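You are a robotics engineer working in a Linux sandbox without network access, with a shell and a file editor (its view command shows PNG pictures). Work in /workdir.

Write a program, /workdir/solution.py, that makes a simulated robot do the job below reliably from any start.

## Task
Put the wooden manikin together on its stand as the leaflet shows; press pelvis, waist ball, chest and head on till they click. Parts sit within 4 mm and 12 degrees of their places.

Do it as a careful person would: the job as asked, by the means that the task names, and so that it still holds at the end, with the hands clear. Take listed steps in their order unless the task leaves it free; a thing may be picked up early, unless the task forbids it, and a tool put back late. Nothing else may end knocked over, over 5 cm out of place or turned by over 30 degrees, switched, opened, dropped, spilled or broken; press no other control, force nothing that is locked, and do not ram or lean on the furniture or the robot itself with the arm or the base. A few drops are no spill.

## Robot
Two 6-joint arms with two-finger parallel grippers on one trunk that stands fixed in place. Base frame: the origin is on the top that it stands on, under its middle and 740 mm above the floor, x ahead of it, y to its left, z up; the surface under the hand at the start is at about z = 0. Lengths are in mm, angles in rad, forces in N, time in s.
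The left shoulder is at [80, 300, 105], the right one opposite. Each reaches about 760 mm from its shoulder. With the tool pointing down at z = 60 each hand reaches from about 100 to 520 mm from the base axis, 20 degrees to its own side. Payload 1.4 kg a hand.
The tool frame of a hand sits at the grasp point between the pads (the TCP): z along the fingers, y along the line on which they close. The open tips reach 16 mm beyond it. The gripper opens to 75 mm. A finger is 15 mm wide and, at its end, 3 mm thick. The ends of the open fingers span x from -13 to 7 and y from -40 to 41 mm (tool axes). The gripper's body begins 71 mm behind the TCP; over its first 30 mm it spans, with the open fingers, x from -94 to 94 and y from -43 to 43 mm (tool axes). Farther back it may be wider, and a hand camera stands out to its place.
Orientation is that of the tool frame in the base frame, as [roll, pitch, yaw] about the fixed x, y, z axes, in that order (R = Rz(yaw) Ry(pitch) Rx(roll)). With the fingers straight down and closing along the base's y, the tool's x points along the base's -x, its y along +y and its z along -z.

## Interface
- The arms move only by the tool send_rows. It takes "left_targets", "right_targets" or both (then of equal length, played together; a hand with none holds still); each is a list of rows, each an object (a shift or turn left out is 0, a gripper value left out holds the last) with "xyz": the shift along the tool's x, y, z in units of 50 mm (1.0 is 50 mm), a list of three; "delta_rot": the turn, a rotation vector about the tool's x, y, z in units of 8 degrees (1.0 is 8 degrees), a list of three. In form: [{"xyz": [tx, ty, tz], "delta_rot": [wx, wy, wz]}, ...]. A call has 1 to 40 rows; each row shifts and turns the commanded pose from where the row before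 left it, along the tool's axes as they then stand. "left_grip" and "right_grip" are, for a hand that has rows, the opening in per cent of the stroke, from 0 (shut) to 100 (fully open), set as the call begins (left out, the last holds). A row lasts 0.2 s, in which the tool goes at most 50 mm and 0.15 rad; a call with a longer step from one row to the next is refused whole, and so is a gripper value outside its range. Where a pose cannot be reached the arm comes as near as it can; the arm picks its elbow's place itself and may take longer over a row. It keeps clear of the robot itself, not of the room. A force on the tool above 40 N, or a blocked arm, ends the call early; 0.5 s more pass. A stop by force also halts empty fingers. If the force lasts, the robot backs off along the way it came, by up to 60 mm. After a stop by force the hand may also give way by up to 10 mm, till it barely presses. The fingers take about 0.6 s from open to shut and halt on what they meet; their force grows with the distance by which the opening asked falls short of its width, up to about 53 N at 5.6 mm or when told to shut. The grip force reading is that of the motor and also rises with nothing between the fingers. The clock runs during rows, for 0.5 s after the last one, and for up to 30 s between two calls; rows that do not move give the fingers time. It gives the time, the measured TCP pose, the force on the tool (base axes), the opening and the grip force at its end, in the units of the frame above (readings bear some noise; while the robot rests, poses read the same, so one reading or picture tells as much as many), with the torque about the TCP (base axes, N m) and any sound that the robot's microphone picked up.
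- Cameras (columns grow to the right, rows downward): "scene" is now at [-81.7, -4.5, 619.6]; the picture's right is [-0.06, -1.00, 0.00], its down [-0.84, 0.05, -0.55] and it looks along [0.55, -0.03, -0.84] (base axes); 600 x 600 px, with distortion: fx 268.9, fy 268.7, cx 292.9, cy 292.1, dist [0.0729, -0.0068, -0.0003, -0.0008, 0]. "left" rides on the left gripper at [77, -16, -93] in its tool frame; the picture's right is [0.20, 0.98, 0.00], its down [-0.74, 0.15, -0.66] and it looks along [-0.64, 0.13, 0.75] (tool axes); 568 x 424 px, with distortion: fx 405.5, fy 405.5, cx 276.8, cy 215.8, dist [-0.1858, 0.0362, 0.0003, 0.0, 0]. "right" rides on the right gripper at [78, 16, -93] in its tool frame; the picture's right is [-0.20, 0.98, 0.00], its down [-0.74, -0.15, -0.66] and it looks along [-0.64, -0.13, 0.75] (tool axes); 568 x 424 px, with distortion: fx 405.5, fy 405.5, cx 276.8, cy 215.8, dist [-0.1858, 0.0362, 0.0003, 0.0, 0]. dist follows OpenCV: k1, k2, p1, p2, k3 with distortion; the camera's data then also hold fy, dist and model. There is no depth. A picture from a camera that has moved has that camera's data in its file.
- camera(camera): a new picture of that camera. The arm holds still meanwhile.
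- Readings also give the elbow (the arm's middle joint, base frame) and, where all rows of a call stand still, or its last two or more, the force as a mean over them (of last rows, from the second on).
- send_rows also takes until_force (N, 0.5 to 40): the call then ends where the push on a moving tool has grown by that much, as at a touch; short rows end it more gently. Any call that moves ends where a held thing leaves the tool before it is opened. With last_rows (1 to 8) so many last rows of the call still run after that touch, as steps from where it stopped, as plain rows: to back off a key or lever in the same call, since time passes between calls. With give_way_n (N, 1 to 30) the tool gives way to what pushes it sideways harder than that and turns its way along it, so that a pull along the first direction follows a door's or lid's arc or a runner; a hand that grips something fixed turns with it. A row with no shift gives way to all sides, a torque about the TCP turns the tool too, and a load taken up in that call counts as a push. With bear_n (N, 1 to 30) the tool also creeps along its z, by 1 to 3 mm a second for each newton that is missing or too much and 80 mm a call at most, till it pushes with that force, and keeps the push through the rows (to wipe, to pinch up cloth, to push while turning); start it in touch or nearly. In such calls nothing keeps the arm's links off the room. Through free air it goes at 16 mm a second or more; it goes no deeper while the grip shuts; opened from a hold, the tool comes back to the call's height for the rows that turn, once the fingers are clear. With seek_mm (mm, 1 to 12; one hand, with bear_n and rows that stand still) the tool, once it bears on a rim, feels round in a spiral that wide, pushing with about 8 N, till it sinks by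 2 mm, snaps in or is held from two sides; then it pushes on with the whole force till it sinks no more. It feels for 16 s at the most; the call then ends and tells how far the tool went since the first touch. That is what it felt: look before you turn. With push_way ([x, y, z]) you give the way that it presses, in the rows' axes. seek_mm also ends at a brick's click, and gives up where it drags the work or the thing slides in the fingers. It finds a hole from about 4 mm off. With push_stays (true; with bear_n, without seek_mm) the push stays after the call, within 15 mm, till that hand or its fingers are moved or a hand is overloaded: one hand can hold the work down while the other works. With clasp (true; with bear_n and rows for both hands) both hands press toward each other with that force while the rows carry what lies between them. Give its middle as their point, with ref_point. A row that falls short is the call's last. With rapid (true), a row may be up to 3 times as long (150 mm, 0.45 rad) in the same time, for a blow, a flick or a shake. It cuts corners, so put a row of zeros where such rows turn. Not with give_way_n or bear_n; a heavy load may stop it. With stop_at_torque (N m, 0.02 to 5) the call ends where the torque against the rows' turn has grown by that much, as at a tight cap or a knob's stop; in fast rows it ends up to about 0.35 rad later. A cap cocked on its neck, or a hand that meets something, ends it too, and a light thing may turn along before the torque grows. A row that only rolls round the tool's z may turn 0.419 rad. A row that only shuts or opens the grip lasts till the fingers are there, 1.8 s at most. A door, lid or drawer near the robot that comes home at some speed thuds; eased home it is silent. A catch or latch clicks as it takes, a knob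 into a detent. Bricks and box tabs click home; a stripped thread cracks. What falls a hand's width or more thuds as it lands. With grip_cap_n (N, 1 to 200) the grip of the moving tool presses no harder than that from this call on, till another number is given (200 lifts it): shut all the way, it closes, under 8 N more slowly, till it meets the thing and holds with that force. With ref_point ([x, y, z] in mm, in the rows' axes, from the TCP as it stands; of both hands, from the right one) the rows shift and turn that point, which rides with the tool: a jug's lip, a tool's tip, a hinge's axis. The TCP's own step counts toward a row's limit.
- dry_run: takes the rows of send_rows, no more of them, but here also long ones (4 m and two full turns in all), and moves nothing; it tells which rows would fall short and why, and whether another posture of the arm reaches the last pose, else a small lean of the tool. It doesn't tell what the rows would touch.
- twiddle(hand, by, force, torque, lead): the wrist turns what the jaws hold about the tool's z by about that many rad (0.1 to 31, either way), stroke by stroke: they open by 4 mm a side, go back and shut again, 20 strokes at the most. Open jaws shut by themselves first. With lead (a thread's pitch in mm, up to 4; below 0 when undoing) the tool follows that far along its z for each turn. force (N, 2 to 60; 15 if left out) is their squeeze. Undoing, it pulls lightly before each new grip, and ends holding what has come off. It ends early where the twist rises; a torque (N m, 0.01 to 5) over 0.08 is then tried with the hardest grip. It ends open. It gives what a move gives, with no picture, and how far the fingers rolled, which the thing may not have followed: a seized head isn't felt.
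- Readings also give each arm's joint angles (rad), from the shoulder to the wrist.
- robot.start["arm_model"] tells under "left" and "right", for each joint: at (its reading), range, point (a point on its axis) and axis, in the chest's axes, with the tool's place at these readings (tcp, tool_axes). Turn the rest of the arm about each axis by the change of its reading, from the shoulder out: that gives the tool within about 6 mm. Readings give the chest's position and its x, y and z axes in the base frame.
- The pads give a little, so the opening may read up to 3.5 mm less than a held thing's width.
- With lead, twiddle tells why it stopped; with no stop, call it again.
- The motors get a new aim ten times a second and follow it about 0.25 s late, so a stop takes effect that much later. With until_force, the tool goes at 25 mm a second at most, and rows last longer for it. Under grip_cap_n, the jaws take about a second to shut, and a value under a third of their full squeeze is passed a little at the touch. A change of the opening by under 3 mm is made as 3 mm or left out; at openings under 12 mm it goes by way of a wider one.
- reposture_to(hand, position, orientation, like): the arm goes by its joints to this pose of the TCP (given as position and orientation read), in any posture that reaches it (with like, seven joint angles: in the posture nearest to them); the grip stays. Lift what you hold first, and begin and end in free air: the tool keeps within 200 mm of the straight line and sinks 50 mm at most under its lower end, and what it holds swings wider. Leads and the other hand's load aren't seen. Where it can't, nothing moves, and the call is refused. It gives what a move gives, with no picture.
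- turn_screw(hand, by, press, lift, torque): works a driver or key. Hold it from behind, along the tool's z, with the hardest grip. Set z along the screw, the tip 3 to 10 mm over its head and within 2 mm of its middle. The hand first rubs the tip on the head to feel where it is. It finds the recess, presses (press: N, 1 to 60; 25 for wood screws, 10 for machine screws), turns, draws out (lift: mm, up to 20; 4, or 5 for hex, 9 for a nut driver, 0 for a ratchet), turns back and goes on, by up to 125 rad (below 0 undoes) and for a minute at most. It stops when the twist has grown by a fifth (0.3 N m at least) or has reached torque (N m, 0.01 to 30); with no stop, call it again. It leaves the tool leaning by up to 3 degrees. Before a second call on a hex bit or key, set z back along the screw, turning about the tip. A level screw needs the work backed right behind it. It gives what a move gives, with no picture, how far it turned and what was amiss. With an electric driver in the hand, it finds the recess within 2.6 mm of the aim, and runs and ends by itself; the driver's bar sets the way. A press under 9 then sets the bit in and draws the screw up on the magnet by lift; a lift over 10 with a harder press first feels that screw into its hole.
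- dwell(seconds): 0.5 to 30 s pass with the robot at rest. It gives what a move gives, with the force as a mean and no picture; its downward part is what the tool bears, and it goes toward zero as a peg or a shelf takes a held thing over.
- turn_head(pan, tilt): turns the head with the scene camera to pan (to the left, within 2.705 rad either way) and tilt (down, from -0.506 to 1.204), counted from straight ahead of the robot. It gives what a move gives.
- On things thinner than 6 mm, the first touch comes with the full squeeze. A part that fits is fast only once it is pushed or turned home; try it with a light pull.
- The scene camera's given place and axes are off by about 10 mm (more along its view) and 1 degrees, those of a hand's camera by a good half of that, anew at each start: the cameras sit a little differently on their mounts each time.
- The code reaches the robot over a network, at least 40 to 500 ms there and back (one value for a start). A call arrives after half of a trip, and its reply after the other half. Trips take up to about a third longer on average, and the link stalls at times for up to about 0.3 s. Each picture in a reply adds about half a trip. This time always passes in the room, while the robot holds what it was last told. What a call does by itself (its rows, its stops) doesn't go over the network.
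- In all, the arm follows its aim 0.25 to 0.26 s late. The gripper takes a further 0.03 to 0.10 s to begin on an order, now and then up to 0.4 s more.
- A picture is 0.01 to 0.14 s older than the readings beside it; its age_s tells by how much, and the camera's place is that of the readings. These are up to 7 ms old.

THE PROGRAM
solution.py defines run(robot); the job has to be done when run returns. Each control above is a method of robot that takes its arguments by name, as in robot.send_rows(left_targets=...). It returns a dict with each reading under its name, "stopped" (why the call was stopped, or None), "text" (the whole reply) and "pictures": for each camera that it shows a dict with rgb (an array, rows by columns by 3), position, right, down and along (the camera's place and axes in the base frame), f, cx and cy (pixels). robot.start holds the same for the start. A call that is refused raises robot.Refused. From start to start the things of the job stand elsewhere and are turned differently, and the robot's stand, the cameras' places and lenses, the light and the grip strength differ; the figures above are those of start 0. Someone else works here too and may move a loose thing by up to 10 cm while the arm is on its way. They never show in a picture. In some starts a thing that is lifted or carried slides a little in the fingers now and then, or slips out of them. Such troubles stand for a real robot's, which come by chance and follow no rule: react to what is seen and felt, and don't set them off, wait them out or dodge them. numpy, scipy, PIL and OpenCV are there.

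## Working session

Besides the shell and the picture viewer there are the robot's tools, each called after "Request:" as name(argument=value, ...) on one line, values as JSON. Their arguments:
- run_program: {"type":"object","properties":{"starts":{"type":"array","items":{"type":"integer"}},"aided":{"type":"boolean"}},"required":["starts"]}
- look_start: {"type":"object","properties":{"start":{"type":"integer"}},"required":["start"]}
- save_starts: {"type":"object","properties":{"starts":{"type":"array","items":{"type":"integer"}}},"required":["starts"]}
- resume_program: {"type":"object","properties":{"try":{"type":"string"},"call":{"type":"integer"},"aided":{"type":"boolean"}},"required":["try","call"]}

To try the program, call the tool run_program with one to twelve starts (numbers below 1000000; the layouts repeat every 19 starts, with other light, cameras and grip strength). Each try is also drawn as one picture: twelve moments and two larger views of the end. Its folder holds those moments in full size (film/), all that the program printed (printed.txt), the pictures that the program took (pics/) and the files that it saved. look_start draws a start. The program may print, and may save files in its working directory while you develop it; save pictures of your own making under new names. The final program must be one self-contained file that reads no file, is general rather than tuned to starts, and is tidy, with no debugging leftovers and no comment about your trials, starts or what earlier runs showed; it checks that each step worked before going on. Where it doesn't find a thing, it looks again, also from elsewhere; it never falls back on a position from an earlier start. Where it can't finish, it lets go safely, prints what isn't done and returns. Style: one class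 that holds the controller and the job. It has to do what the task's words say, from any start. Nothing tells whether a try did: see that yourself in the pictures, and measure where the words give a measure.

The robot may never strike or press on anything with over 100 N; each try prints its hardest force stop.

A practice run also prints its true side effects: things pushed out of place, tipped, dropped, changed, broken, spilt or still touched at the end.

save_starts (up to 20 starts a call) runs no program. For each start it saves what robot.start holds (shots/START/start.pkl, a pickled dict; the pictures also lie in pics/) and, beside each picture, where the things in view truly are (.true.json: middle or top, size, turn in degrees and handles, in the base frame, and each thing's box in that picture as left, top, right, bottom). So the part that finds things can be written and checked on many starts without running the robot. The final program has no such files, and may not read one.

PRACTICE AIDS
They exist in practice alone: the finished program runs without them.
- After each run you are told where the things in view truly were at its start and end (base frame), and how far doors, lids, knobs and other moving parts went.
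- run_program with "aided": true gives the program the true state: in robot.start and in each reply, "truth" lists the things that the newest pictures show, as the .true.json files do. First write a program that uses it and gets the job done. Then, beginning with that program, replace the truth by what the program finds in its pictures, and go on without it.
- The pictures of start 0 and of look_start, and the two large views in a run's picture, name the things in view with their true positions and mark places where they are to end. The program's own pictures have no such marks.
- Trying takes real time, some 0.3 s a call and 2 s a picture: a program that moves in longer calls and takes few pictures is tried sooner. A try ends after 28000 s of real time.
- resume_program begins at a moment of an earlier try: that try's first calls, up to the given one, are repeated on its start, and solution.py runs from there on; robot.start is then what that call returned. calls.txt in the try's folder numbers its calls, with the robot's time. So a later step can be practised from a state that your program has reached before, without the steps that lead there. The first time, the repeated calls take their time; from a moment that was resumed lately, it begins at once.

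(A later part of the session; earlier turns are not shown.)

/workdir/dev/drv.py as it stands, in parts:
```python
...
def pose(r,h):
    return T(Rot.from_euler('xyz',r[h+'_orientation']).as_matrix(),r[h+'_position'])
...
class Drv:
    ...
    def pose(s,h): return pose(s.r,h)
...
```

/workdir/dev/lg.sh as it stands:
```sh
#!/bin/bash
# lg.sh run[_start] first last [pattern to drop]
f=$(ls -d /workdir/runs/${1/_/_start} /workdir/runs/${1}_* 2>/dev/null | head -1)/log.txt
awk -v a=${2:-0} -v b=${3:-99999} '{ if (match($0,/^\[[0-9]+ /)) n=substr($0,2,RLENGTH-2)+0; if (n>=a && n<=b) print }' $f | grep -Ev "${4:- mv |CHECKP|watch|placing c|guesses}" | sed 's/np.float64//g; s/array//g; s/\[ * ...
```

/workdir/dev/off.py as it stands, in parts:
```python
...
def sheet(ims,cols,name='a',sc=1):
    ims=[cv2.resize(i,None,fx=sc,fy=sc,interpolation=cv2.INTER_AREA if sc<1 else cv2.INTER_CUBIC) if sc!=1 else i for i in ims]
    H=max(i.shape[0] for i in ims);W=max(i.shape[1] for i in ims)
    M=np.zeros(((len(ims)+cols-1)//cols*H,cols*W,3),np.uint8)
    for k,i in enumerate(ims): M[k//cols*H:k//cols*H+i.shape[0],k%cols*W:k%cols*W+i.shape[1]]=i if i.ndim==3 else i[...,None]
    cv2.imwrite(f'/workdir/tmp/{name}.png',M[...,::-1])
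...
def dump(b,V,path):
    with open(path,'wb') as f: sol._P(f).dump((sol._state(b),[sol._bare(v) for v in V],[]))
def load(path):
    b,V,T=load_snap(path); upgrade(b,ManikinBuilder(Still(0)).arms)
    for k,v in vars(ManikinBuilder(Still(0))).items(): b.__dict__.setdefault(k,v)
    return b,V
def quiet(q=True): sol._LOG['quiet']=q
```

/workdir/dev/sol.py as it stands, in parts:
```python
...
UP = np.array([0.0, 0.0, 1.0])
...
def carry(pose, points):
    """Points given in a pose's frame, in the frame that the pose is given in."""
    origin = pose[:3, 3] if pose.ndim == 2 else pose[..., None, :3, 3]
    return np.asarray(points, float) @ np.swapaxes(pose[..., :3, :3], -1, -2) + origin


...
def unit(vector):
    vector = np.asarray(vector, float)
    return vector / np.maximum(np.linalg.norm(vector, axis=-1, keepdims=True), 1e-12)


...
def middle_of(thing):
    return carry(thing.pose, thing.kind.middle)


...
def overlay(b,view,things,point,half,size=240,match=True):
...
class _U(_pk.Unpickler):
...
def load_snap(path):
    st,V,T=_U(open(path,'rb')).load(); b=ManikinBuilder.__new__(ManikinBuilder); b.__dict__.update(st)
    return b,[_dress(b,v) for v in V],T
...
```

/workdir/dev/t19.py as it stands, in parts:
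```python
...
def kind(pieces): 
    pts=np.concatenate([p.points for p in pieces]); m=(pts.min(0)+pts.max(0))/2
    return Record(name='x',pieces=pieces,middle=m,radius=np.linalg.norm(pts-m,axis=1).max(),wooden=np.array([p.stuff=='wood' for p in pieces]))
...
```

```bash
cd /workdir/dev; for s in 11 12 18; do echo == $s; grep -E "PLAN|SETBACK|LEFT|handover" ../runs/031_start$s/log.txt | tr -s ' ' | sed 's/\[ */[/g' | cut -c1-105; done
```

```text
== 11
[56 157s] PLAN foot left fit 15 1.88 [334.73 138.97 9.6 ] 4.4 [-4.45 7.71 35.47] [0.4 -0.7 -0.59]
[102 253s] LEFT left foot [-0.77 0.29 0.08 0.1 0.31 0.12] 0.61 127 False
[102 255s] PLAN foot left put down 15 4.77 [491.26 155.03 9.22] 4.4 [2.4 -2.4 39.46] [-0.22 0.22 -0.95]
[119 295s] PLAN foot right fit 15 1.86 [311.1 110.3 9.92] 4.4 [-2.3 -8.6 35.47] [0.21 0.78 -0.59]
[169 411s] LEFT right foot [-0.21 -0.12 0.08 0.35 0.31 0.44] 0.6 149 False
[169 419s] PLAN shin left fit 15 0.71 [410.94 -50.22 8.87] 20.8 [-0.74 0. 35.67] [0.74 0. -0.67]
[202 488s] LEFT left shin [0.8 -0.56 -0.28 -0.27 -0.2 0. ] 0.62 191 False
[202 491s] PLAN shin right fit 15 0.8 [154.94 -127.9 -0.05] 20.8 [0.37 -0.64 35.67] [-0.37 0.64 -0.67]
[231 554s] LEFT right shin [0.8 0.5 -0.07 -0.48 -0.8 -0. ] 0.57 200 False
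[231 560s] PLAN thigh left fit 15 0.56 [164.15 18.47 0.2 ] 26.2 [-0.54 0.6 39.59] [0.54 -0.6 -0.59]
[277 669s] LEFT left thigh [0.19 0.02 0.22 0.21 -0.21 -0. ] 0.7 218 False
[277 672s] PLAN thigh right fit 15 0.62 [410.48 -277.23 8.63] 26.2 [-0.79 -0.17 39.59] [0.79 0.17 -0.59]
[320 786s] LEFT right thigh [0.24 0.13 -0.04 0.49 0.38 0. ] 0.48 193 False
[320 788s] PLAN pelvis right fit 15 2.32 [339.29 -298.1 7.3 ] 61.4 [-5.35 0. 20.95] [0.67 0. -0.74]
[419 1055s] SETBACK the pelvis does not go on
[431 1081s] PLAN pelvis right fit 15 1.98 [309.47 121.09 7.4 ] 61.4 [-5.95 0. 20.35] [0.74 0. -0.67]
[469 1168s] LEFT pelvis [-0.16 -0.04 -1.16 0.26 0.4 -0.32] 0.57 192 True
[469 1171s] PLAN waist ball left fit 15 2.23 [170.74 -237.97 -0.5 ] 30.0 [0.85 8.13 21.86] [-0.08 -0.74 -
[507 1260s] LEFT waist ball [-0.5 -0.16 0.9 -0.36 -0.19 0. ] 0.65 118 True
[507 1262s] PLAN chest right put down 15 14.32 [449.35 -107.02 24.73] 62.6 [-10.46 0. 38.6 ] [0.95 -0. 0.
[521 1308s] SETBACK the right arm stopped: stopped in row 6 (right hand): the arm was blocked (forearm on
[532 1351s] PLAN chest left fit 15 2.67 [148.11 -142.24 16.48] 62.6 [-0.99 0. 41.9 ] [0.99 0. 0.1 ]
[534 1357s] SETBACK the left arm finds no clear way
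[534 1357s] PLAN chest left fit 15 3.52 [148.11 -142.24 16.48] 62.6 [-0.98 0. 41.79] [0.98 0. 0.21]
[535 1358s] SETBACK the left arm finds no clear way
[535 1360s] PLAN chest left fit 15 5.18 [148.11 -142.24 16.48] 62.6 [-0.99 0. 41.9 ] [0.99 0. 0.1 ]
[536 1362s] SETBACK the left arm finds no clear way
[536 1365s] PLAN chest left fit 15 6.02 [148.11 -142.24 16.48] 62.6 [-0.98 0. 41.79] [0.98 0. 0.21]
[537 1367s] SETBACK the left arm finds no clear way
[537 1368s] PLAN chest right hand over 15 4.76 [148.11 -142.24 16.48] 62.6 [-4.76 0. 40.45] [0.95 -0. 0.3
[547 1383s] SETBACK the fingers missed the chest
 log('SETBACK',setback); self.count_setback() #D
== 12
[56 143s] PLAN foot left fit 15 3.75 [460. 48.34 9.38] 4.4 [-2.3 8.6 35.47] [0.21 -0.78 -0.59]
[66 174s] handover inf put down 5.67
[74 199s] PLAN foot left fit 15 1.54 [141.15 32.74 0.93] 4.4 [0. 8.9 35.47] [-0. -0.81 -0.59]
[157 368s] LEFT left foot [-0.54 0.25 0.01 0.18 0.04 0.19] 0.52 163 False
[157 371s] PLAN foot left put down 15 9.31 [468.71 251.36 9.33] 4.4 [0. 0. 37.] [-0. -0. -1.]
[175 410s] PLAN foot right fit 15 1.73 [140.35 44.15 1.94] 4.4 [-2.3 -8.6 35.47] [0.21 0.78 -0.59]
[206 465s] LEFT right foot [0.08 0.08 0.09 0.04 0.1 -0.88] 0.54 128 False
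[206 472s] PLAN shin right fit 15 0.47 [242.41 178.29 9.07] 20.8 [-0.54 -0.6 35.59] [0.54 0.6 -0.59]
[236 535s] LEFT right shin [-0.02 -0.14 -0.27 -0.39 -0.04 -0. ] 0.57 205 False
[236 538s] PLAN shin left fit 15 0.51 [366.47 186.1 9.09] 20.8 [-0.68 -0.3 35.67] [0.68 0.3 -0.67]
[267 595s] LEFT left shin [-0.06 -0.01 -0.32 -0.23 -0.17 -0. ] 0.64 184 False
[267 602s] PLAN thigh left fit 15 0.4 [270.44 67.35 9.17] 26.2 [0.25 0.77 39.59] [-0.25 -0.77 -0.59]
[302 660s] LEFT right thigh [0.16 -0.38 -0.27 0.37 -0.18 0. ] 0.7 180 False
[302 663s] PLAN thigh left fit 15 0.89 [104.82 131.46 -0.27] 26.2 [-0.61 0.27 39.74] [0.61 -0.27 -0.74]
[330 715s] LEFT left thigh [-0.38 0.02 -0.36 0.02 -0.11 -0. ] 0.46 200 False
[330 717s] PLAN pelvis right fit 15 0.98 [201.46 -49.37 6.23] 38.2 [-0. -3.35 18.72] [0. 0.67 -0.74]
[332 725s] SETBACK the right arm stopped: out of reach
[332 726s] PLAN pelvis left fit 15 1.95 [201.46 -49.37 6.23] 61.4 [5.95 -0. 20.35] [-0.74 0. -0.67]
[432 982s] SETBACK the pelvis does not go on
[441 1002s] PLAN pelvis right fit 15 1.56 [313.09 221.31 8.29] 38.2 [0. 5.35 20.95] [-0. -0.67 -0.74]
[475 1084s] LEFT pelvis [-0.54 0.3 -0.68 0.49 0.17 -0.28] 0.51 218 True
[475 1089s] PLAN waist ball left fit 15 1.7 [232.89 -167.89 8.82] 30.0 [-2.97 5.15 19.85] [0.37 -0.64 -0.
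[513 1175s] LEFT waist ball [-0.14 -0.12 0.61 -0.27 -0.24 -0. ] 0.64 134 True
[513 1179s] PLAN chest left hand over 15 7.3 [408.38 -174.98 24.36] 51.9 [-6.47 -21.9 26. ] [0.59 0.81 -0
[525 1200s] handover 4.8 put down 10.81
[567 1299s] LEFT chest [-0.3 0.42 0.6 -0.06 0.37 -0.65] 0.52 249 True
[567 1302s] PLAN arm left fit 15 3.01 [420.17 195.98 144.77] 18.6 [-2.6 29.86 4.78] [0.24 -0.82 -0.52]
[600 1362s] LEFT left arm [0.31 -0.03 0.66 -2.52 -0.25 2.52] 0.68 249 False
[600 1365s] PLAN arm right fit 15 5.24 [419.38 -263.84 144.24] 18.6 [1.54 25.81 5.14] [-0.19 -0.63 -0.76]
[612 1393s] SETBACK the right arm stopped: stopped in row 3 (right hand): the held thing left the tool; t
[625 1417s] SETBACK the arm is not to be seen
[696 1586s] SETBACK the arm is not to be seen
[767 1757s] SETBACK the arm is not to be seen
[840 1918s] SETBACK the arm is not to be seen
 log('SETBACK',setback); self.count_setback() #D
== 18
[56 151s] PLAN foot left put down 15 3.64 [206. 168.99 8.88] 4.4 [0. -0. 37.] [-0. 0. -1.]
[74 213s] PLAN foot right fit 15 1.64 [291.36 110.11 9.17] 4.4 [-0. -8.9 35.47] [0. 0.81 -0.59]
[104 277s] LEFT right foot [-0.61 0.17 0.12 0.2 0.06 -1.28] 0.66 135 False
[104 283s] PLAN foot left put down 15 12.68 [463.3 179.84 9.53] 45.2 [-10.8 10.76 3.71] [0. -0.98 0.21]
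[122 341s] PLAN foot left hand over 15 5.48 [160.17 46.39 11.72] 45.2 [-10.8 7.36 -2.17] [0. -0.67 0.74]
[132 360s] handover 4.28 put down None
[134 375s] handover 4.28 put down None
[136 388s] handover 4.28 put down None
[140 413s] handover 4.29 put down None
[145 439s] handover 4.29 put down None
[149 454s] handover 4.29 put down None
[153 473s] handover 4.29 put down None
[171 515s] SETBACK the left arm stopped: out of reach
[173 520s] SETBACK the right arm stopped: out of reach
[174 525s] handover inf put down None
[195 582s] PLAN foot left put down 15 7.78 [173.46 -5.37 0.64] 4.4 [0. 0. 37.] [-0. -0. -1.]
[215 627s] PLAN foot left fit 15 1.8 [289.06 128.97 9.92] 4.4 [-2.3 8.6 35.47] [0.21 -0.78 -0.59]
[262 704s] LEFT left foot [0.05 -0.18 0.12 0.19 0.36 0.14] 0.59 138 False
[262 716s] PLAN shin right fit 15 0.47 [272.48 -46.07 8.92] 20.8 [-0.81 0. 35.59] [0.81 0. -0.59]
[292 796s] LEFT right shin [0.48 -0.24 -0.22 -0.06 -0.07 -0. ] 0.67 189 False
[292 800s] PLAN shin left fit 15 0.88 [207.26 -204.78 9.48] 20.8 [-0.08 0.74 35.67] [0.08 -0.74 -0.67]
[324 872s] LEFT left shin [0.18 0.31 -0.35 -0.11 -0.62 0. ] 0.64 173 False
[324 880s] PLAN thigh left fit 15 0.7 [140.45 -68.85 0.15] 26.2 [-0.08 0.8 39.59] [0.08 -0.8 -0.59]
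[354 940s] LEFT left thigh [0.04 -0.19 0.21 -0.15 0.3 -0. ] 0.57 183 False
[354 942s] PLAN thigh right fit 15 1.35 [107.13 -146.15 0.49] 26.2 [-0.39 -0.44 39.81] [0.39 0.44 -0.81]
[383 1004s] LEFT right thigh [0.01 0.31 -0.04 0.04 0.27 0. ] 0.56 195 False
[383 1006s] PLAN pelvis right fit 15 2.24 [380.94 -270.06 7.04] 38.2 [-0. -5.35 20.95] [0. 0.67 -0.74]
[416 1084s] LEFT pelvis [-0.28 0.23 -1.33 0.35 0.57 3.57] 0.54 184 True
[416 1089s] PLAN waist ball right fit 15 1.65 [325.34 28.93 8.9 ] 30.0 [-3.39 -1.51 17.85] [0.68 0.3 -0.6
[449 1179s] LEFT waist ball [-0.23 0.42 0.82 -0.11 -0.23 -0. ] 0.77 123 True
[449 1182s] PLAN chest left put down 15 11.16 [194.09 -266.18 19.47] 62.6 [-4.05 0. 39.06] [0.81 0. 0.59]
[450 1186s] SETBACK the left arm finds no clear way
[450 1187s] PLAN chest right hand over 15 7.34 [194.09 -266.18 19.47] 4.6 [-4.31 2.49 60.02] [0.86 -0.5 -
[460 1204s] handover 4.46 put down 10.66
[504 1323s] LEFT chest [0.13 -0.46 0.33 0.15 -0.51 -0.17] 0.71 206 True
[504 1328s] PLAN arm left fit 15 1.78 [422.69 93.15 144.6 ] 18.6 [0. 27.63 3.26] [-0. -0.85 -0.52]
[543 1415s] LEFT left arm [0.41 0.13 0.81 -2.45 -0.03 3.68] 0.55 169 False
[543 1417s] PLAN arm right put down 8 17.59 [418.65 -366.35 144.38] 13.6 [10.05 29.29 -66.88] [-0.91 0.05
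[554 1463s] SETBACK the right arm stopped: stopped in row 14 (right hand): the held thing left the tool; 
[568 1515s] SETBACK the arm is not to be seen
[600 1722s] PLAN arm left hand over 15 10.62 [208.9 -361.02 22.81] 13.6 [-4.76 22.38 -77.83] [0.43 0.68 0
[601 1725s] SETBACK the left arm finds no clear way
[601 1727s] PLAN arm right put down 15 12.23 [208.9 -361.02 22.81] 16.6 [-11. 23.48 -21.73] [1. -0. -0.]
[624 1833s] SETBACK the right arm stopped: out of reach
 log('SETBACK',setback); self.count_setback() #D
```

```bash
cd /workdir/dev; W=120 ./lg.sh 031_11 321 372 ' mv |CHECKP|watch|placing c|guesses|in hand'; W=120 ./lg.sh 031_11 440 469 ' mv |CHECKP|watch|placing c|guesses|in hand'
```

```text
[323 792s] recheck pelvis [-0.16 0.71 0.27 0.09 -0.03 0.22] 0.5 136
[327 796s] close 0.43 165 [0. 0. 0. 0. 0. 0.] [-0.13 -0.51 -1.22]
[335 824s] miss [2.34 -0.36 -9.88 0.23 -0.54 0.35]
[340 830s] miss [1.91 -0.35 0.53 0.22 -0.16 -2.13]
[343 834s] miss [-0.89 0.48 -1.43 0.03 -0.51 -1.29]
[344 835s] down [0.48 -0.35 14. ] 0
[345 837s] down [-0.23 -0.06 10.44] 0
[346 840s] down [0.54 -0. 9.81] 1
[347 845s] down [0.73 0.08 9.88] 2
[348 850s] down [1.46 0.96 9.79] 3
[349 857s] down [1.35 1.05 9.76] 4
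[352 865s] miss [-0.59 -0.11 -7.76 0.18 -1.46 -0.82]
[356 870s] miss [0.59 -0.63 -0.76 0.19 -0.35 -0.82]
[357 872s] down [-0.29 0.38 13.61] 0
[358 874s] down [-0.11 -0.93 10.08] 0
[359 877s] down [0.91 1.05 9.92] 1
[360 882s] down [1.45 0.54 10.07] 2
[361 888s] down [0.89 0.44 10.06] 3
[362 894s] down [0.96 0.3 9.87] 4
[365 903s] miss [0.11 0.03 -6.55 0.7 0.11 1.75]
[369 907s] miss [1.63 -0.88 -0.02 0.05 -0.55 -1.79]
[372 911s] miss [0.14 0.87 1.08 0.34 -0.08 -0.61]
[445 1108s] miss [3.34 -2.69 -10.64 0.13 -0.52 -1.75]
[450 1113s] miss [0.96 -0.59 0.73 0.08 -0.89 -0.01]
[451 1115s] down [-0.51 -0.46 10.51] 0
[452 1118s] down [-0.24 -0.75 9.08] 0
[453 1121s] down [-0.51 -0.67 8.06] 0
[454 1125s] down [-0.41 -0.47 3.64] 0
[455 1128s] down [-0.51 -0.67 1.73] 0
[457 1131s] seated [-0.89 -0.21 1.45]
[458 1135s] press [0. 0. 0.] [0.12 0.04 1.36] [-1.69, -0.11, 1.53] False
[459 1139s] press [0.06 0.02 4. ] [1.58 0.36 0.59] [-0.36, 0.35, 6.47] False
[460 1143s] press [0.79 0.18 7. ] [1.43 1.38 0.99] [0.21, -0.81, 7.71] False
[461 1147s] press [0.72 0.69 10. ] [1.7 0.35 1.11] [0.13, 0.54, 11.91] False
[462 1151s] press [0.85 0.18 13. ] [1.54 0.52 -0.23] [0.71, -0.8, 13.25] False
[463 1154s] press [0.77 0.26 16. ] [1.77 0.03 -1.33] [0.3, -0.25, 16.32] True
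[469 1168s] LEFT pelvis [-0.16 -0.04 -1.16 0.26 0.4 -0.32] 0.57 192 True
[469 1171s] PLAN waist ball left fit 15 2.23 [170.74 -237.97 -0.5 ] 30.0 [0.85 8.13 21.86] [-0.08 -0.74 -0.67]
```

```bash
cd /workdir/dev; cat pics.py; python3 pics.py 031_11 336 352 2
```

```text
"""python3 pics.py run first last [cols] -> tmp/a.png of the snaps"""
import sys,glob,cv2,numpy as np,os
run=(glob.glob('/workdir/runs/'+sys.argv[1].replace('_','_start'))+glob.glob(f'/workdir/runs/{sys.argv[1]}_*'))[0]; a,b=int(sys.argv[2]),int(sys.argv[3]); cols=int(sys.argv[4]) if len(sys.argv)>4 else 4
T=[]
for f in sorted(glob.glob(run+'/s_*.jpg')):
    n=os.path.basename(f)
    if a<=int(n[2:6])<=b:
        im=cv2.imread(f)
        for k in range(im.shape[1]//400):
            t=im[:,k*400:k*400+400].copy(); cv2.putText(t,n[2:-4],(3,14),0,.5,(0,0,255),1); T.append(t)
T=T[:cols*3]
T+=[T[0]*0]*(-len(T)%cols)
cv2.imwrite('/workdir/tmp/a.png',np.vstack([np.hstack(T[i:i+cols]) for i in range(0,len(T),cols)]))
```

```bash
cd /workdir/dev; python3 pics.py 031_11 343 352 2; cp ../tmp/a.png ../tmp/b.png;  python3 pics.py 031_11 450 457 2; python3 -c "
import cv2,numpy as np
cv2.imwrite('/workdir/tmp/a.png',np.hstack([cv2.imread('/workdir/tmp/b.png'),cv2.imread('/workdir/tmp/a.png')]))"
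```

```text
(no output)
```

View /workdir/tmp/a.png

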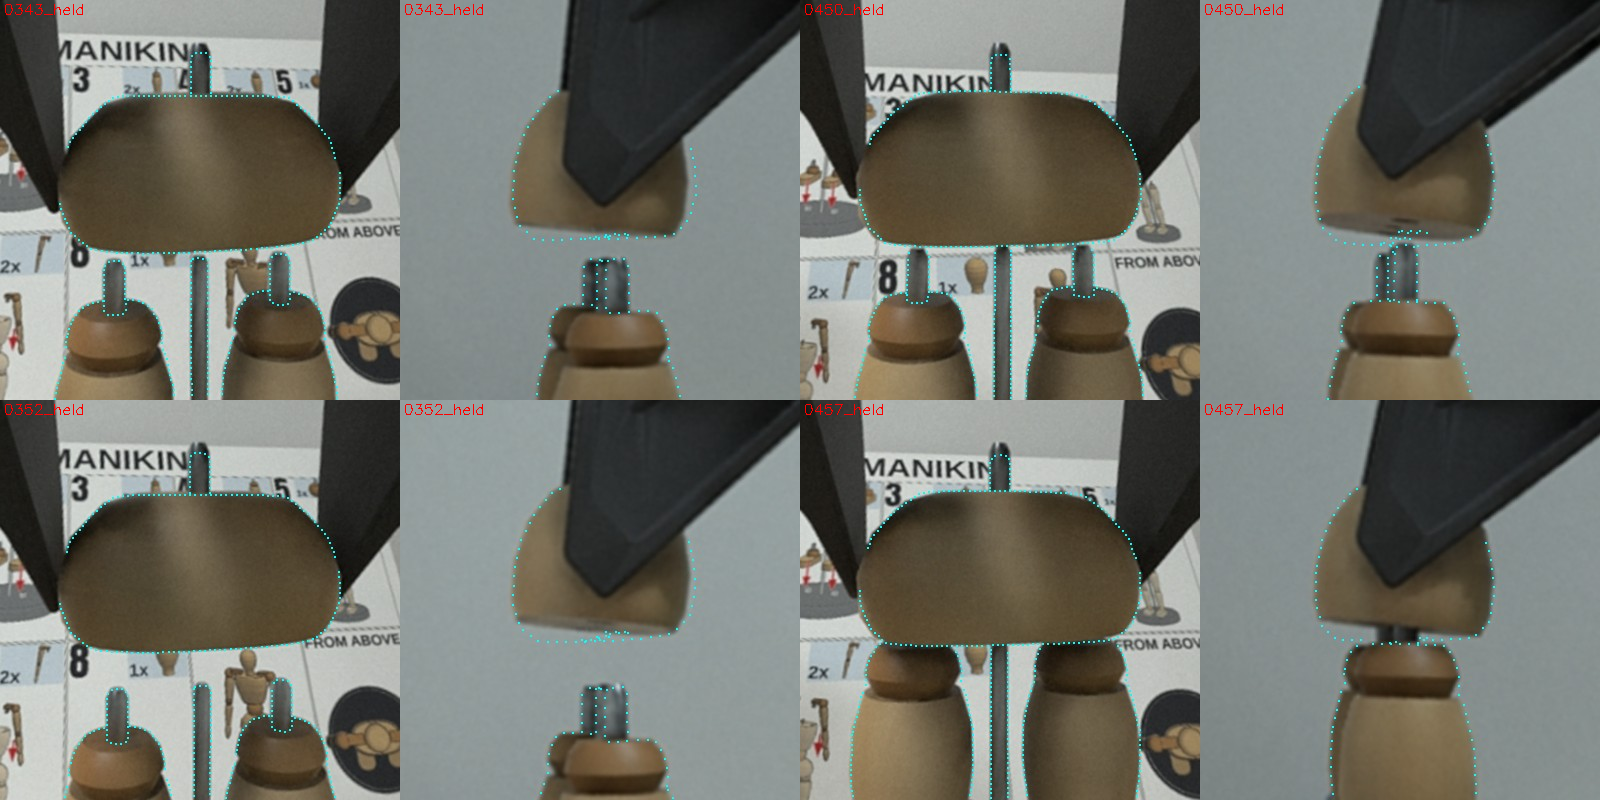

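```bash
cd /workdir/dev; cat off.py | head -40; cat > /tmp/v.py <<'EOF'
from off import *
quiet()
T=[]
for r,n in (('11','0469_left'),('12','0475_left'),('18','0416_left')):
    b,V,th=load_snap(f'/workdir/runs/031_start{r}/v_{n}.pkl')
    T.append(np.vstack([overlay(b,v,th,carry(th[0].pose,UP*16),36,520) for v in V]))
cv2.imwrite('/workdir/tmp/a.png',np.hstack(T)[...,::-1])
EOF
PYTHONPATH=. python3 /tmp/v.py
```

```text
"""offline helpers"""
import sys,pickle,json,glob,time
sys.path.insert(0,'/workdir/dev')
import sol
from sol import *
class Still:
    def __init__(s,n): s.start=pickle.load(open(f'/workdir/shots/{n%19}/start.pkl','rb'))
def raw_survey(n):
    return pickle.load(open(glob.glob(f'/workdir/runs/*_start{n}/survey.pkl')[0],'rb'))['views']
def truth(n):
    out={}
    for f in sorted(glob.glob(f'/workdir/shots/{n%19}/pics/*.true.json')):
        for t in json.load(open(f))['things']:
            if 'manikin' in t['name']: out[(t['name'],tuple(t['centre']))]=t
    return list(out.values())
def sheet(ims,cols,name='a',sc=1):
    ims=[cv2.resize(i,None,fx=sc,fy=sc,interpolation=cv2.INTER_AREA if sc<1 else cv2.INTER_CUBIC) if sc!=1 else i for i in ims]
    H=max(i.shape[0] for i in ims);W=max(i.shape[1] for i in ims)
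    M=np.zeros(((len(ims)+cols-1)//cols*H,cols*W,3),np.uint8)
    for k,i in enumerate(ims): M[k//cols*H:k//cols*H+i.shape[0],k%cols*W:k%cols*W+i.shape[1]]=i if i.ndim==3 else i[...,None]
    cv2.imwrite(f'/workdir/tmp/{name}.png',M[...,::-1])
def load_views(n):
    b=ManikinBuilder(Still(n)); V=[]
    for r in raw_survey(n):
        p=dict(rgb=r.rgb,f=r.focal[0],fy=r.focal[1],cx=r.centre[0],cy=r.centre[1],dist=r.dist,position=r.given[:3,3],right=r.given[:3,0],down=r.given[:3,1],along=r.given[:3,2])
        b.reading=dict(b.reading); b.reading[r.hand+'_position']=r.read_tool[:3,3]; b.reading[r.hand+'_orientation']=Rotation.from_matrix(r.read_tool[:3,:3]).as_euler('xyz'); b.arms[r.hand].play=r.play
        b.reading[r.hand+'_finger_gap']=r.gap
        V.append(b.make_view(r.hand,p)); V[-1].other_hand=[]
    return b,V
def old_views(run):
    """the 90 picture runs"""
    L=[p for p in pickle.load(open(f'/workdir/runs/{run}/log.pkl','rb')) if p['cam']!='scene']
    b=ManikinBuilder(Still(int(run.split('start')[1]))); V=[]
    for i,p in enumerate(L):
        h=p['cam']; b.reading=p['r']
        k=[0,1,3,4,5,6]
        b.arms[h].play=p['dirn'][h] if 'dirn' in p else np.tanh((np.array(p['r'][h+'_joint angles'])-L[i-1]['r'][h+'_joint angles'])[k]/0.01)
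        V.append(b.make_view(h,p)); V[-1].tag=p['tag']; V[-1].other_hand=[]
    return b,V
def save_state(b,V,name,**k):Traceback (most recent call last):
  File "/tmp/v.py", line 1, in <module>
    from off import *
  File "/workdir/dev/off.py", line 4, in <module>
    import sol
  File "/workdir/dev/sol.py", line 10, in <module>
    import cv2
ModuleNotFoundError: No module named 'cv2'
```

View /workdir/tmp/a.png

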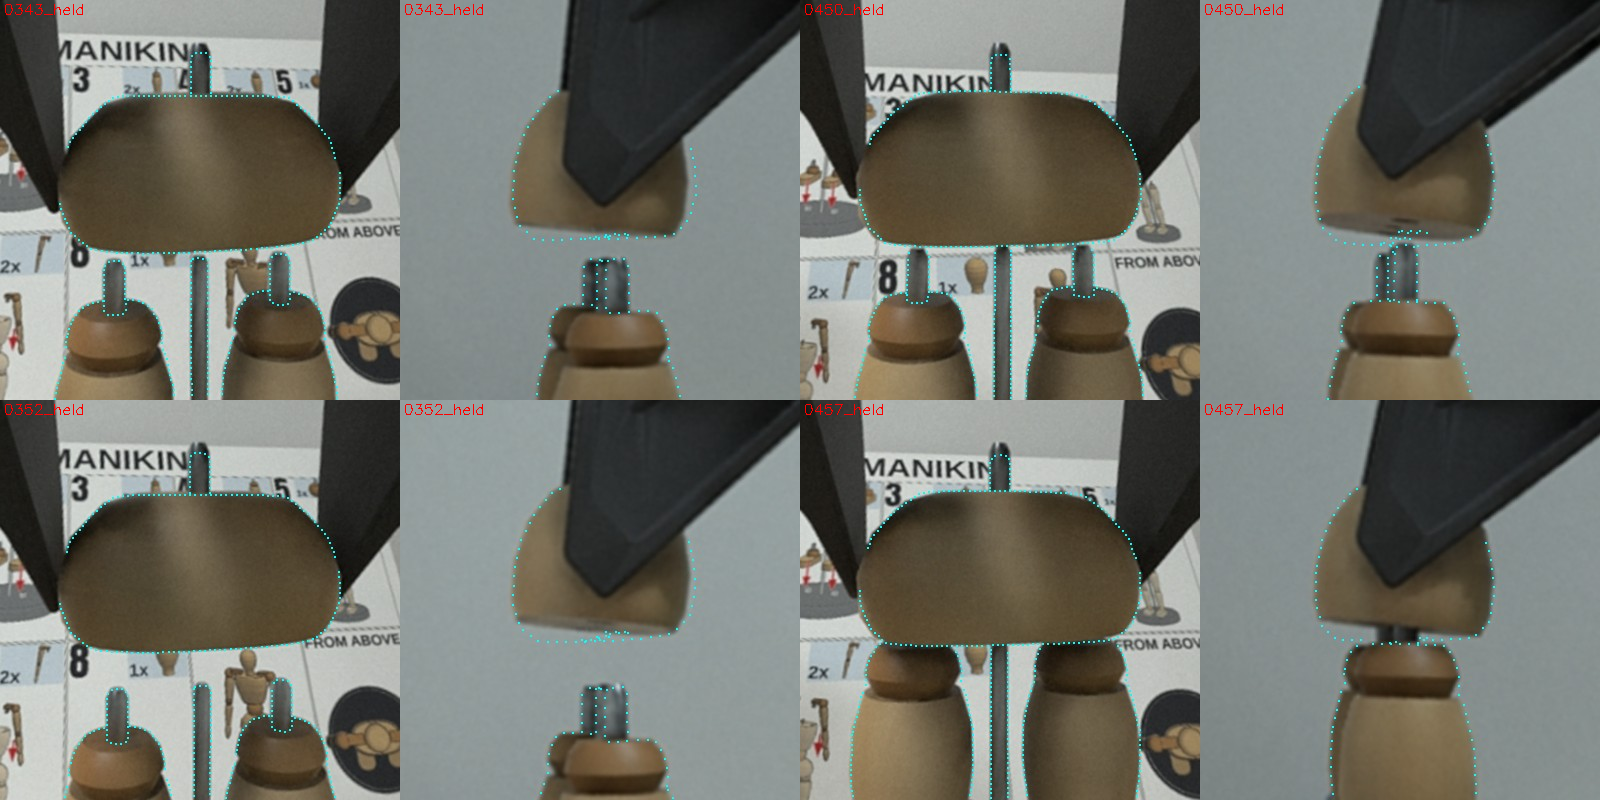

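```bash
cd /workdir/dev; cat src/40_edges.py | sed -n 1,135p
```

```text
# ---------------------------------------------------------------- outlines

EDGE_SPACING = 4.0
TONE_MIX = np.array([[0.3, 0.5, 0.2], [1.3, -1.3, 0], [0.55, 0.55, -1.1]], np.float32)


def outline(camera, piece, spacing=EDGE_SPACING):
    """Points on a solid's outline and its outward normals in the picture. The camera is in the solid's frame."""
    pixels, depth = project(camera, piece.points)
    if depth.min() < 15 or (pixels.max(0) < 0).any() or (pixels.min(0) > (WIDTH, HEIGHT)).any():
        return np.zeros((0, 3)), np.zeros((0, 2))
    ring = cv2.convexHull(pixels.astype(np.float32), returnPoints=False)[:, 0]
    following = np.roll(ring, -1)
    sides = pixels[following] - pixels[ring]
    lengths = np.linalg.norm(sides, axis=1)
    ends = np.cumsum(lengths)
    places = np.arange(spacing / 2, ends[-1], spacing)
    k = np.searchsorted(ends, places)
    share = ((ends[k] - places) / lengths[k])[:, None]
    points = piece.points[ring[k]] * share + piece.points[following[k]] * (1 - share)
    return points, sides[k, ::-1] * (1, -1) / lengths[k, None]


def hidden_by(piece, eye, points, margin):
    """Which points a solid, grown by a margin, hides from the eye. All is in the solid's frame."""
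    ways = points - eye
    along = np.clip(ways @ (piece.middle - eye) / (ways ** 2).sum(1), 0, 1)
    hidden = np.linalg.norm(eye + along[:, None] * ways - piece.middle, axis=1) < piece.radius + margin
    if hidden.any():
        rates = ways[hidden] @ piece.planes[:, :3].T + 1e-12
        crossing = (margin - piece.planes @ np.r_[eye, 1]) / rates
        hidden[hidden] = np.where(rates < 0, crossing, 0).max(1) < np.where(rates > 0, crossing, 1).min(1).clip(max=1)
    return hidden


def hand_screens(hand, tool, gap, palm=PALM[:1]):
    """A hand as rows of (solid, pose, margin, owner), for what it hides."""
    fingers = [(piece, tool @ np.diag([1, side, 1, 1]) @ shift((0, gap / 2, 0)), 1.2, None)
               for side in (1, -1) for piece in FINGER]
    return fingers + [(piece, tool @ np.diag([1, -SIDE[hand], 1, 1]), 3.0, None) for piece in palm]


def visible_edges(view, thing, screens, spacing=EDGE_SPACING):
    """The points of a thing's outline that the view shows, in the thing's frame."""
    camera = inverse(thing.pose) @ view.pose
    pieces = thing.kind.pieces
    outlines = [outline(camera, piece, spacing) for piece in pieces]
    points, normals = (np.concatenate(parts) for parts in zip(*outlines))
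    piece_of = np.repeat(np.arange(len(pieces)), [len(part) for part, _ in outlines])
    world = carry(thing.pose, points)
    seen = look_up(view.usable, project(view.pose, world)[0]) > 0.99 if len(points) else np.zeros(0, bool)
    if seen.any():
        for k, piece in enumerate(pieces):
            others = seen & (piece_of != k)
            seen[others] = ~hidden_by(piece, camera[:3, 3], points[others], 0.0)
        eye, middle = view.pose[:3, 3], carry(thing.pose, thing.kind.middle)
        along = np.clip((screens.middles - eye) @ (middle - eye) / np.sum((middle - eye) ** 2), 0, 1)
        aside = np.linalg.norm(eye + along[:, None] * (middle - eye) - screens.middles, axis=1)
        for k in np.nonzero(aside < screens.radii + thing.kind.radius)[0]:
            piece, back, margin, owner = screens.rows[k]
            if owner is not thing:
                seen[seen] = ~hidden_by(piece, carry(back, eye), carry(back, world[seen]), margin)
    points, normals, piece_of = points[seen], normals[seen], piece_of[seen]
    inner = np.zeros(len(points), bool)
    for k, piece in enumerate(pieces):
        if piece.stuff == "wood":
            inner[piece_of != k] |= hidden_by(piece, camera[:3, 3], 2 * points[piece_of != k] - camera[:3, 3], 0.3)
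    wooden = thing.kind.wooden[piece_of]
    keep = ~(inner & wooden)
    return Record(points=points[keep], normals=normals[keep], piece=piece_of[keep], wooden=wooden[keep])


def gather_screens(rows):
    return Record(rows=[(piece, inverse(pose), margin, owner) for piece, pose, margin, owner in rows],
                  middles=np.array([carry(pose, piece.middle) for piece, pose, _, _ in rows]),
                  radii=np.array([piece.radius + margin for piece, _, margin, _ in rows]))


def match_edges(view, pixels, normals, wooden, reach):
    """How far along each normal the picture's edge lies, and how sure that is, from 0 to 1."""
    steps = np.arange(-np.ceil(2 * reach) - 4, np.ceil(2 * reach) + 5)
    lines = pixels[:, None] + steps[:, None] * normals[:, None]
    aside = normals[:, None, ::-1] * (1.3, -1.3)
    tones = sum(look_up(view.tones, lines + k * aside) for k in (-1, 0, 1)) / 3
    slope = np.linalg.norm(tones[:, 2:, :3] - tones[:, :-2, :3], axis=2)
    strength = slope / (tones[:, 1:-1, 0] + 25)
    inside, outside = tones[:, :-6, 3], tones[:, 6:, 3]
    fitting = np.where(wooden[:, None], (0.1 + inside) * (1.1 - 0.7 * outside * (outside > inside - 0.2)), 1.0)
    peak = (slope[:, 2:-2] >= slope[:, 1:-3]) & (slope[:, 2:-2] >= slope[:, 3:-1])
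    sureness = peak * fitting * strength[:, 2:-2] ** 2 / (strength[:, 2:-2] ** 2 + 0.13 ** 2)
    best = (sureness * np.exp(-0.5 * (steps[3:-3] / (reach + 0.5)) ** 2)).argmax(1)
    rows = np.arange(len(best))
    before, at, after = (slope[rows, best + k] for k in (1, 2, 3))
    between = 0.5 * (before - after) / np.minimum(before - 2 * at + after, -1e-6)
    return steps[3:-3][best] + np.clip(between, -0.5, 0.5), sureness[rows, best].clip(max=1)


def measure_edges(view, thing, edge, reach):
    """Matches an outline's points. Gives how their misses change with nudges of the thing and of the view."""
    world = carry(thing.pose, edge.points)
    edge.miss, edge.sure = match_edges(view, project(view.pose, world)[0], edge.normals, edge.wooden, reach)
    way = (edge.normals[:, None] @ pixel_change(view.pose, world))[:, 0]
    return np.c_[way, np.cross(world - thing.pose[:3, 3], way), -way, -np.cross(world - view.pose[:3, 3], way)]


# ---------------------------------------------------------------- colours and volumes

VOXEL = 3.0
# Planes that bound the wood's colour in (log red/green, log green/blue, log brightness).
WOOD_BOUNDS = np.array([[-3, 63, 6, -10.2], [-70, 94, 4.6, -6.1], [40, 18, 1.4, -2.4], [-55, 26, -0.8, 9.6]], np.float32)


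def white_of(views):
    """The tint of the palest things that a camera has seen."""
    colours = np.concatenate([view.rgb[::6, ::6][view.filled[::6, ::6]] for view in views]).astype(np.float32) + 1
    colours = colours[colours.max(1) < 245]
    colours = colours[colours.min(1) >= np.percentile(colours.min(1), 88)]
    return np.median(colours / colours.mean(1, keepdims=True), 0)


def soft_step(value):
    return 0.5 + 0.5 * np.tanh(value / 2)


def woodiness(rgb):
    """From 0 to 1, how much each pixel looks like the manikin's wood."""
    red, green, blue = np.moveaxis(np.log(cv2.GaussianBlur(rgb, (0, 0), 1.0) + 4), -1, 0)
    colour = np.dstack([red - green, green - blue, green - 4.7])
    return soft_step(colour @ WOOD_BOUNDS[:, :3].T + WOOD_BOUNDS[:, 3]).prod(2)


def darkness(view):
    """From 0 to 1, how much each pixel looks like the stand's dark grey."""
```

```bash
cd /workdir/dev; cat > r <<'EOF'
#!/bin/bash
export OMP_NUM_THREADS=1 OPENBLAS_NUM_THREADS=1 PYTHONPATH=/workdir/dev:$PYTHONPATH
python3 "$@"
EOF
chmod +x r; ./r /tmp/v.py
```

```text
(no output)
```

View /workdir/tmp/a.png

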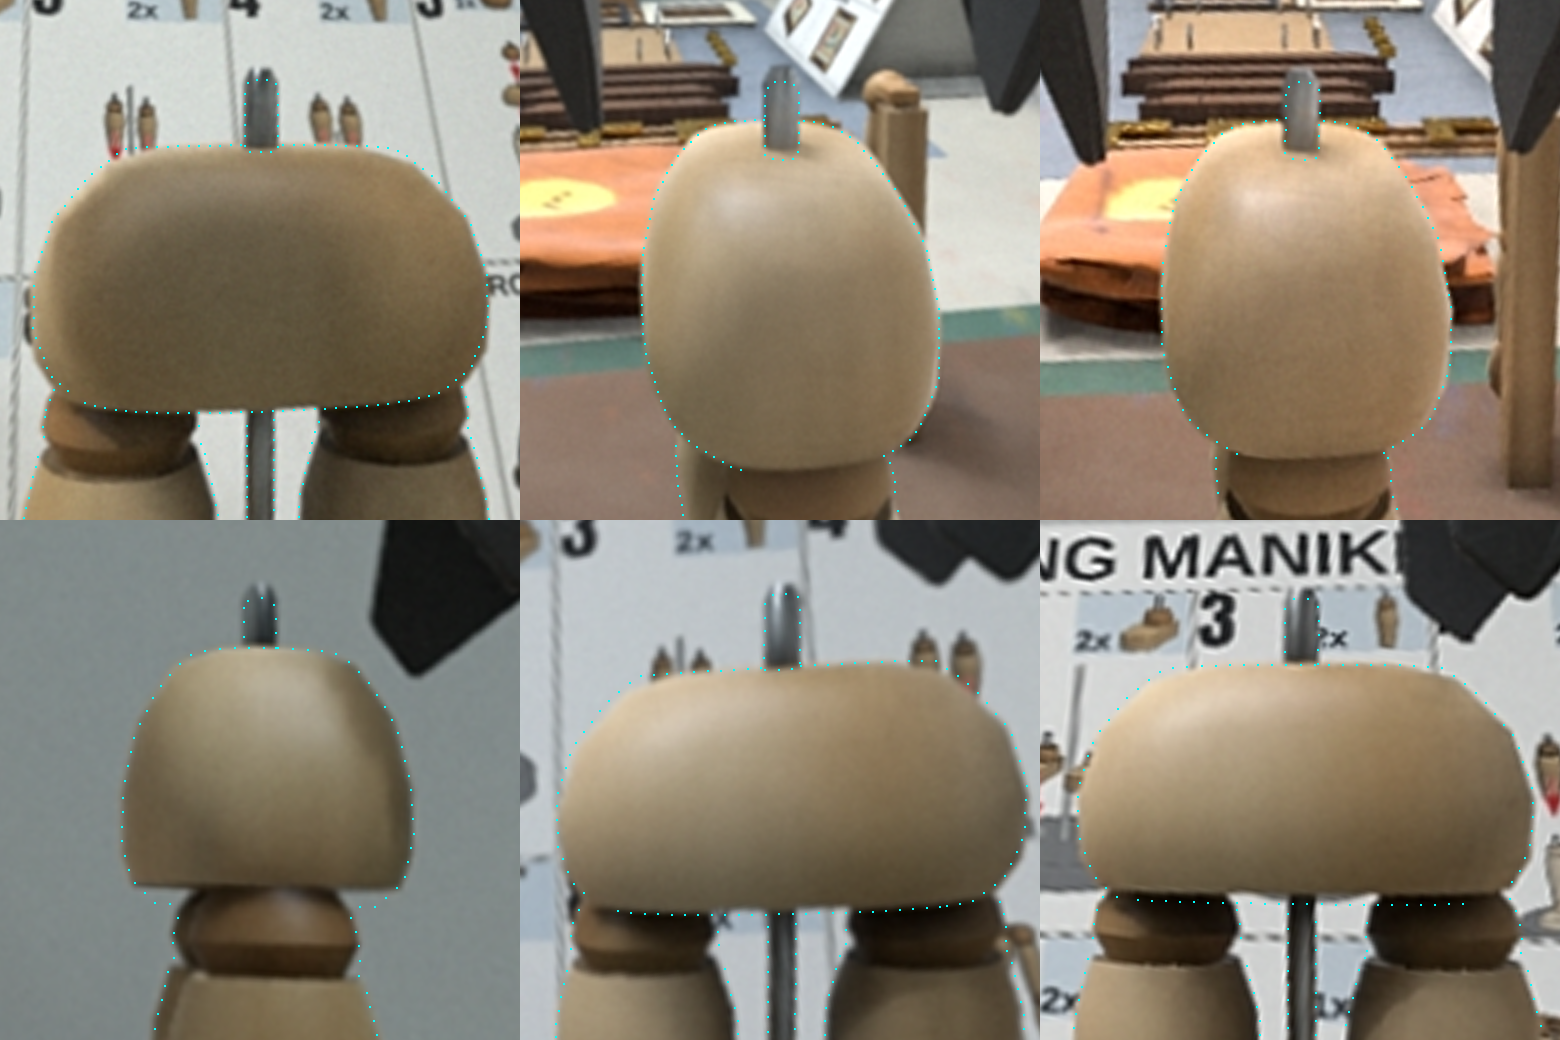

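```bash
cd /workdir/dev; ls *.py | tr '\n' ' '; grep -l -i "shape\b" t*.py | head; head -1 t[0-9]*.py | grep '"""' | tr '\n' ' '; ls ../runs/ | tr '\n' ' '; sed -n 40,80p off.py; df -h /workdir | tail -1
```

```text
build.py calib.py carve.py cdrv.py chk.py coarse.py core0.py design.py devhooks.py dims.py drv.py ed.py fake.py fake2.py fitkin.py fitkin2.py fitkin3.py fitshape.py kin.py meas.py off.py pics.py sfm.py shapes.py sheet.py sol.py t1.py t10.py t11.py t12.py t13.py t14.py t15.py t16.py t17.py t18.py t19.py t2.py t20.py t21.py t22.py t23.py t24.py t25.py t26.py t27.py t28.py t29.py t3.py t30.py t31.py t32.py t33.py t34.py t4.py t5.py t6.py t7.py t8.py t9.py tip.py t17.py
t18.py
t31.py
t32.py
t7.py
t8.py
t9.py
"""offline plan check on saved surveys""" """dry planning of a whole job""" 002_start3 003_start0 004_start0 005_start0 005_start6 006_start0 007_start0 008_start0 009_start0 010_start10 010_start15 010_start16 010_start3 010_start7 010_start8 011_start0 011_start3 012_start0 013_start0 014_start0 015_start0 016_start0 017_start0 018_start0 019_start0 020_start0 021_start0 022_start0 023_start0 024_start0 025_start0 026_start0 027_start1 027_start13 027_start14 027_start17 027_start2 027_start4 027_start5 027_start9 028_start22 028_start25 028_start26 028_start27 028_start29 028_start30 028_start31 028_start34 028_start35 028_start37 029_start0 030_start0 031_start11 031_start12 031_start18 031_start2 def save_state(b,V,name,**k):
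    W=[Record(**{a:x for a,x in vars(v).items() if a not in('tones','usable','open')}) for v in V]
    T=[(t.kind.name,t.pose) for t in b.things]
    pickle.dump(dict(arms=b.arms,V=W,T=T,board=getattr(b,'board',None),**k),open(f'/workdir/tmp/{name}.pkl','wb'))
def load_state(name,n=0):
    d=pickle.load(open(f'/workdir/tmp/{name}.pkl','rb')); b=ManikinBuilder(Still(n)); b.arms=d['arms']; b.board=d['board']
    b.things=[make_thing(KIND[k],p) for k,p in d['T']]
    if b.things: b.stand=b.things[0]
    for v in d['V']: b.develop(v)
    return b,d['V'],d
def show_fit(b,V,T,size=200,cols=8,pick=slice(0,2)):
    ims=[]
    for t in T:
        c=middle_of(t); ims+=[overlay(b,v,b.things,c,t.kind.radius*1.1,size) for v in nearest_views(V,c,9)[pick]]
    sheet(ims,cols)
def compare(b,n):
    T=truth(n); A=[t['centre'] for t in T if t['name']=='manikin arm']; sx,sy=np.mean(A,0)[:2]-[90,5]
    T=[t for t in T if t['name'][8:] in KIND and t['name'][8:] not in('arm','stand')]
    F=[t for t in b.things if t.kind.name not in('arm','stand','post')]
    G=make_pose(position=np.r_[b.things[0].pose[:2,3]-[sx,sy],0]); pairs=[]
    for t in T:
        c=[f for f in F if f.kind.name==t['name'][8:] and np.linalg.norm(middle_of(f)-carry(G,t['centre']))<20]
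        if c: pairs.append((t,c[0]))
        else: print('   MISSED',t['name'],t['centre'],t['tilt'])
    for f in F:
        if not any(f is p[1] for p in pairs): print('   EXTRA',f.kind.name,middle_of(f),f.support)
    S=np.array([t['centre'] for t,_ in pairs]);D=np.array([middle_of(f) for _,f in pairs]); a=S[:,:2]-S[:,:2].mean(0);d=D[:,:2]-D[:,:2].mean(0)
    yaw=np.arctan2((a[:,0]*d[:,1]-a[:,1]*d[:,0]).sum(),(a*d).sum()); E=np.c_[d-a@about(2,yaw)[:2,:2].T,D[:,2]-S[:,2]]
    tilt=np.array([np.degrees(np.arccos(f.pose[2,2]))-t['tilt'] for t,f in pairs])
    print(n,len(pairs),'of',len(T),'max err',np.abs(E).max(0),'tilt',tilt.round(0),'support',np.array([f.support for _,f in pairs]))

def plot(series,size=(260,300),title=''):
    """series: list of (x,y,colour)"""
    im=np.full(size+(3,),255,np.uint8); X=np.concatenate([np.ravel(s[0]) for s in series]); Y=np.concatenate([np.ravel(s[1]) for s in series])
    lo=np.array([X.min(),Y.min()]); hi=np.array([X.max(),Y.max()]); sp=hi-lo+1e-9
    f=lambda x,y:(int(15+(x-lo[0])/sp[0]*(size[1]-30)),int(size[0]-20-(y-lo[1])/sp[1]*(size[0]-40)))
    cv2.line(im,f(lo[0],0),f(hi[0],0),(190,)*3); cv2.line(im,f(0,lo[1]),f(0,hi[1]),(190,)*3)
    for x,y,c in series:
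        for a,b in zip(np.ravel(x),np.ravel(y)): cv2.circle(im,f(a,b),2,{'r':(255,0,0),'g':(0,160,0),'b':(0,0,255),'k':(0,0,0)}[c],-1)
    cv2.putText(im,f'{title} y {lo[1]:.1f}..{hi[1]:.1f}',(2,12),0,.42,(0,0,0)); cv2.putText(im,f'x {lo[0]:.1f}..{hi[0]:.1f}',(2,size[0]-4),0,.42,(0,0,0)); im[:,-1]=0; im[-1]=0
    return im
/dev/vda        252G  8.6G   73G  11% /
```

```bash
cd /workdir/dev; cat > shp.py <<'EOF'
"""bundle fit of part shapes from close views"""
from off import *
import os
quiet(); cv2.setNumThreads(1)
def index():
    p='/workdir/tmp/snapidx.pkl'; I=pickle.load(open(p,'rb')) if os.path.exists(p) else {}
    for f in sorted(glob.glob('/workdir/runs/027_*/v_[0-9]*.pkl')+glob.glob('/workdir/runs/03[1-9]_*/v_[0-9]*.pkl')):
        if f in I: continue
        st,V,T=sol._U(open(f,'rb')).load(); t=T[0]
        I[f]=None if t.pose is None else dict(kind=t.kind.name,n=len(V),nt=len(T),support=t.support,seen=t.seen,tag=f[:-4].split('_')[-1],
            dip=[float(unit(v.pose[:3,3]-middle_of(t))@t.pose[:3,2]) for v in V],dist=[float(np.linalg.norm(v.pose[:3,3]-middle_of(t))) for v in V])
    pickle.dump(I,open(p,'wb')); return {k:v for k,v in I.items() if v}
if __name__=='__main__':
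    I=index(); ims=[]; rng=np.random.default_rng(int(sys.argv[2]))
    for k in sys.argv[1].split(','):
        c=[(abs(d+0.02)+dist/1500+rng.random()*.08,f,j) for f,i in I.items() if i['kind'].startswith(k) and i['tag'] in('held','left') and i['support']>0.45 for j,(d,dist) in enumerate(zip(i['dip'],i['dist']))]
        used=set()
        for _,f,j in sorted(c):
            if os.path.dirname(f) in used: continue
            used.add(os.path.dirname(f)); b,V,T=load_snap(f); t=T[0]
            ims.append(overlay(b,V[j],T[:1],middle_of(t),t.kind.radius*1.05,400))
            if len(used)==2: break
    sheet(ims,4)
EOF
./r shp.py foot,shin,thigh,waist,chest,head 0
```

```text
(no output)
```

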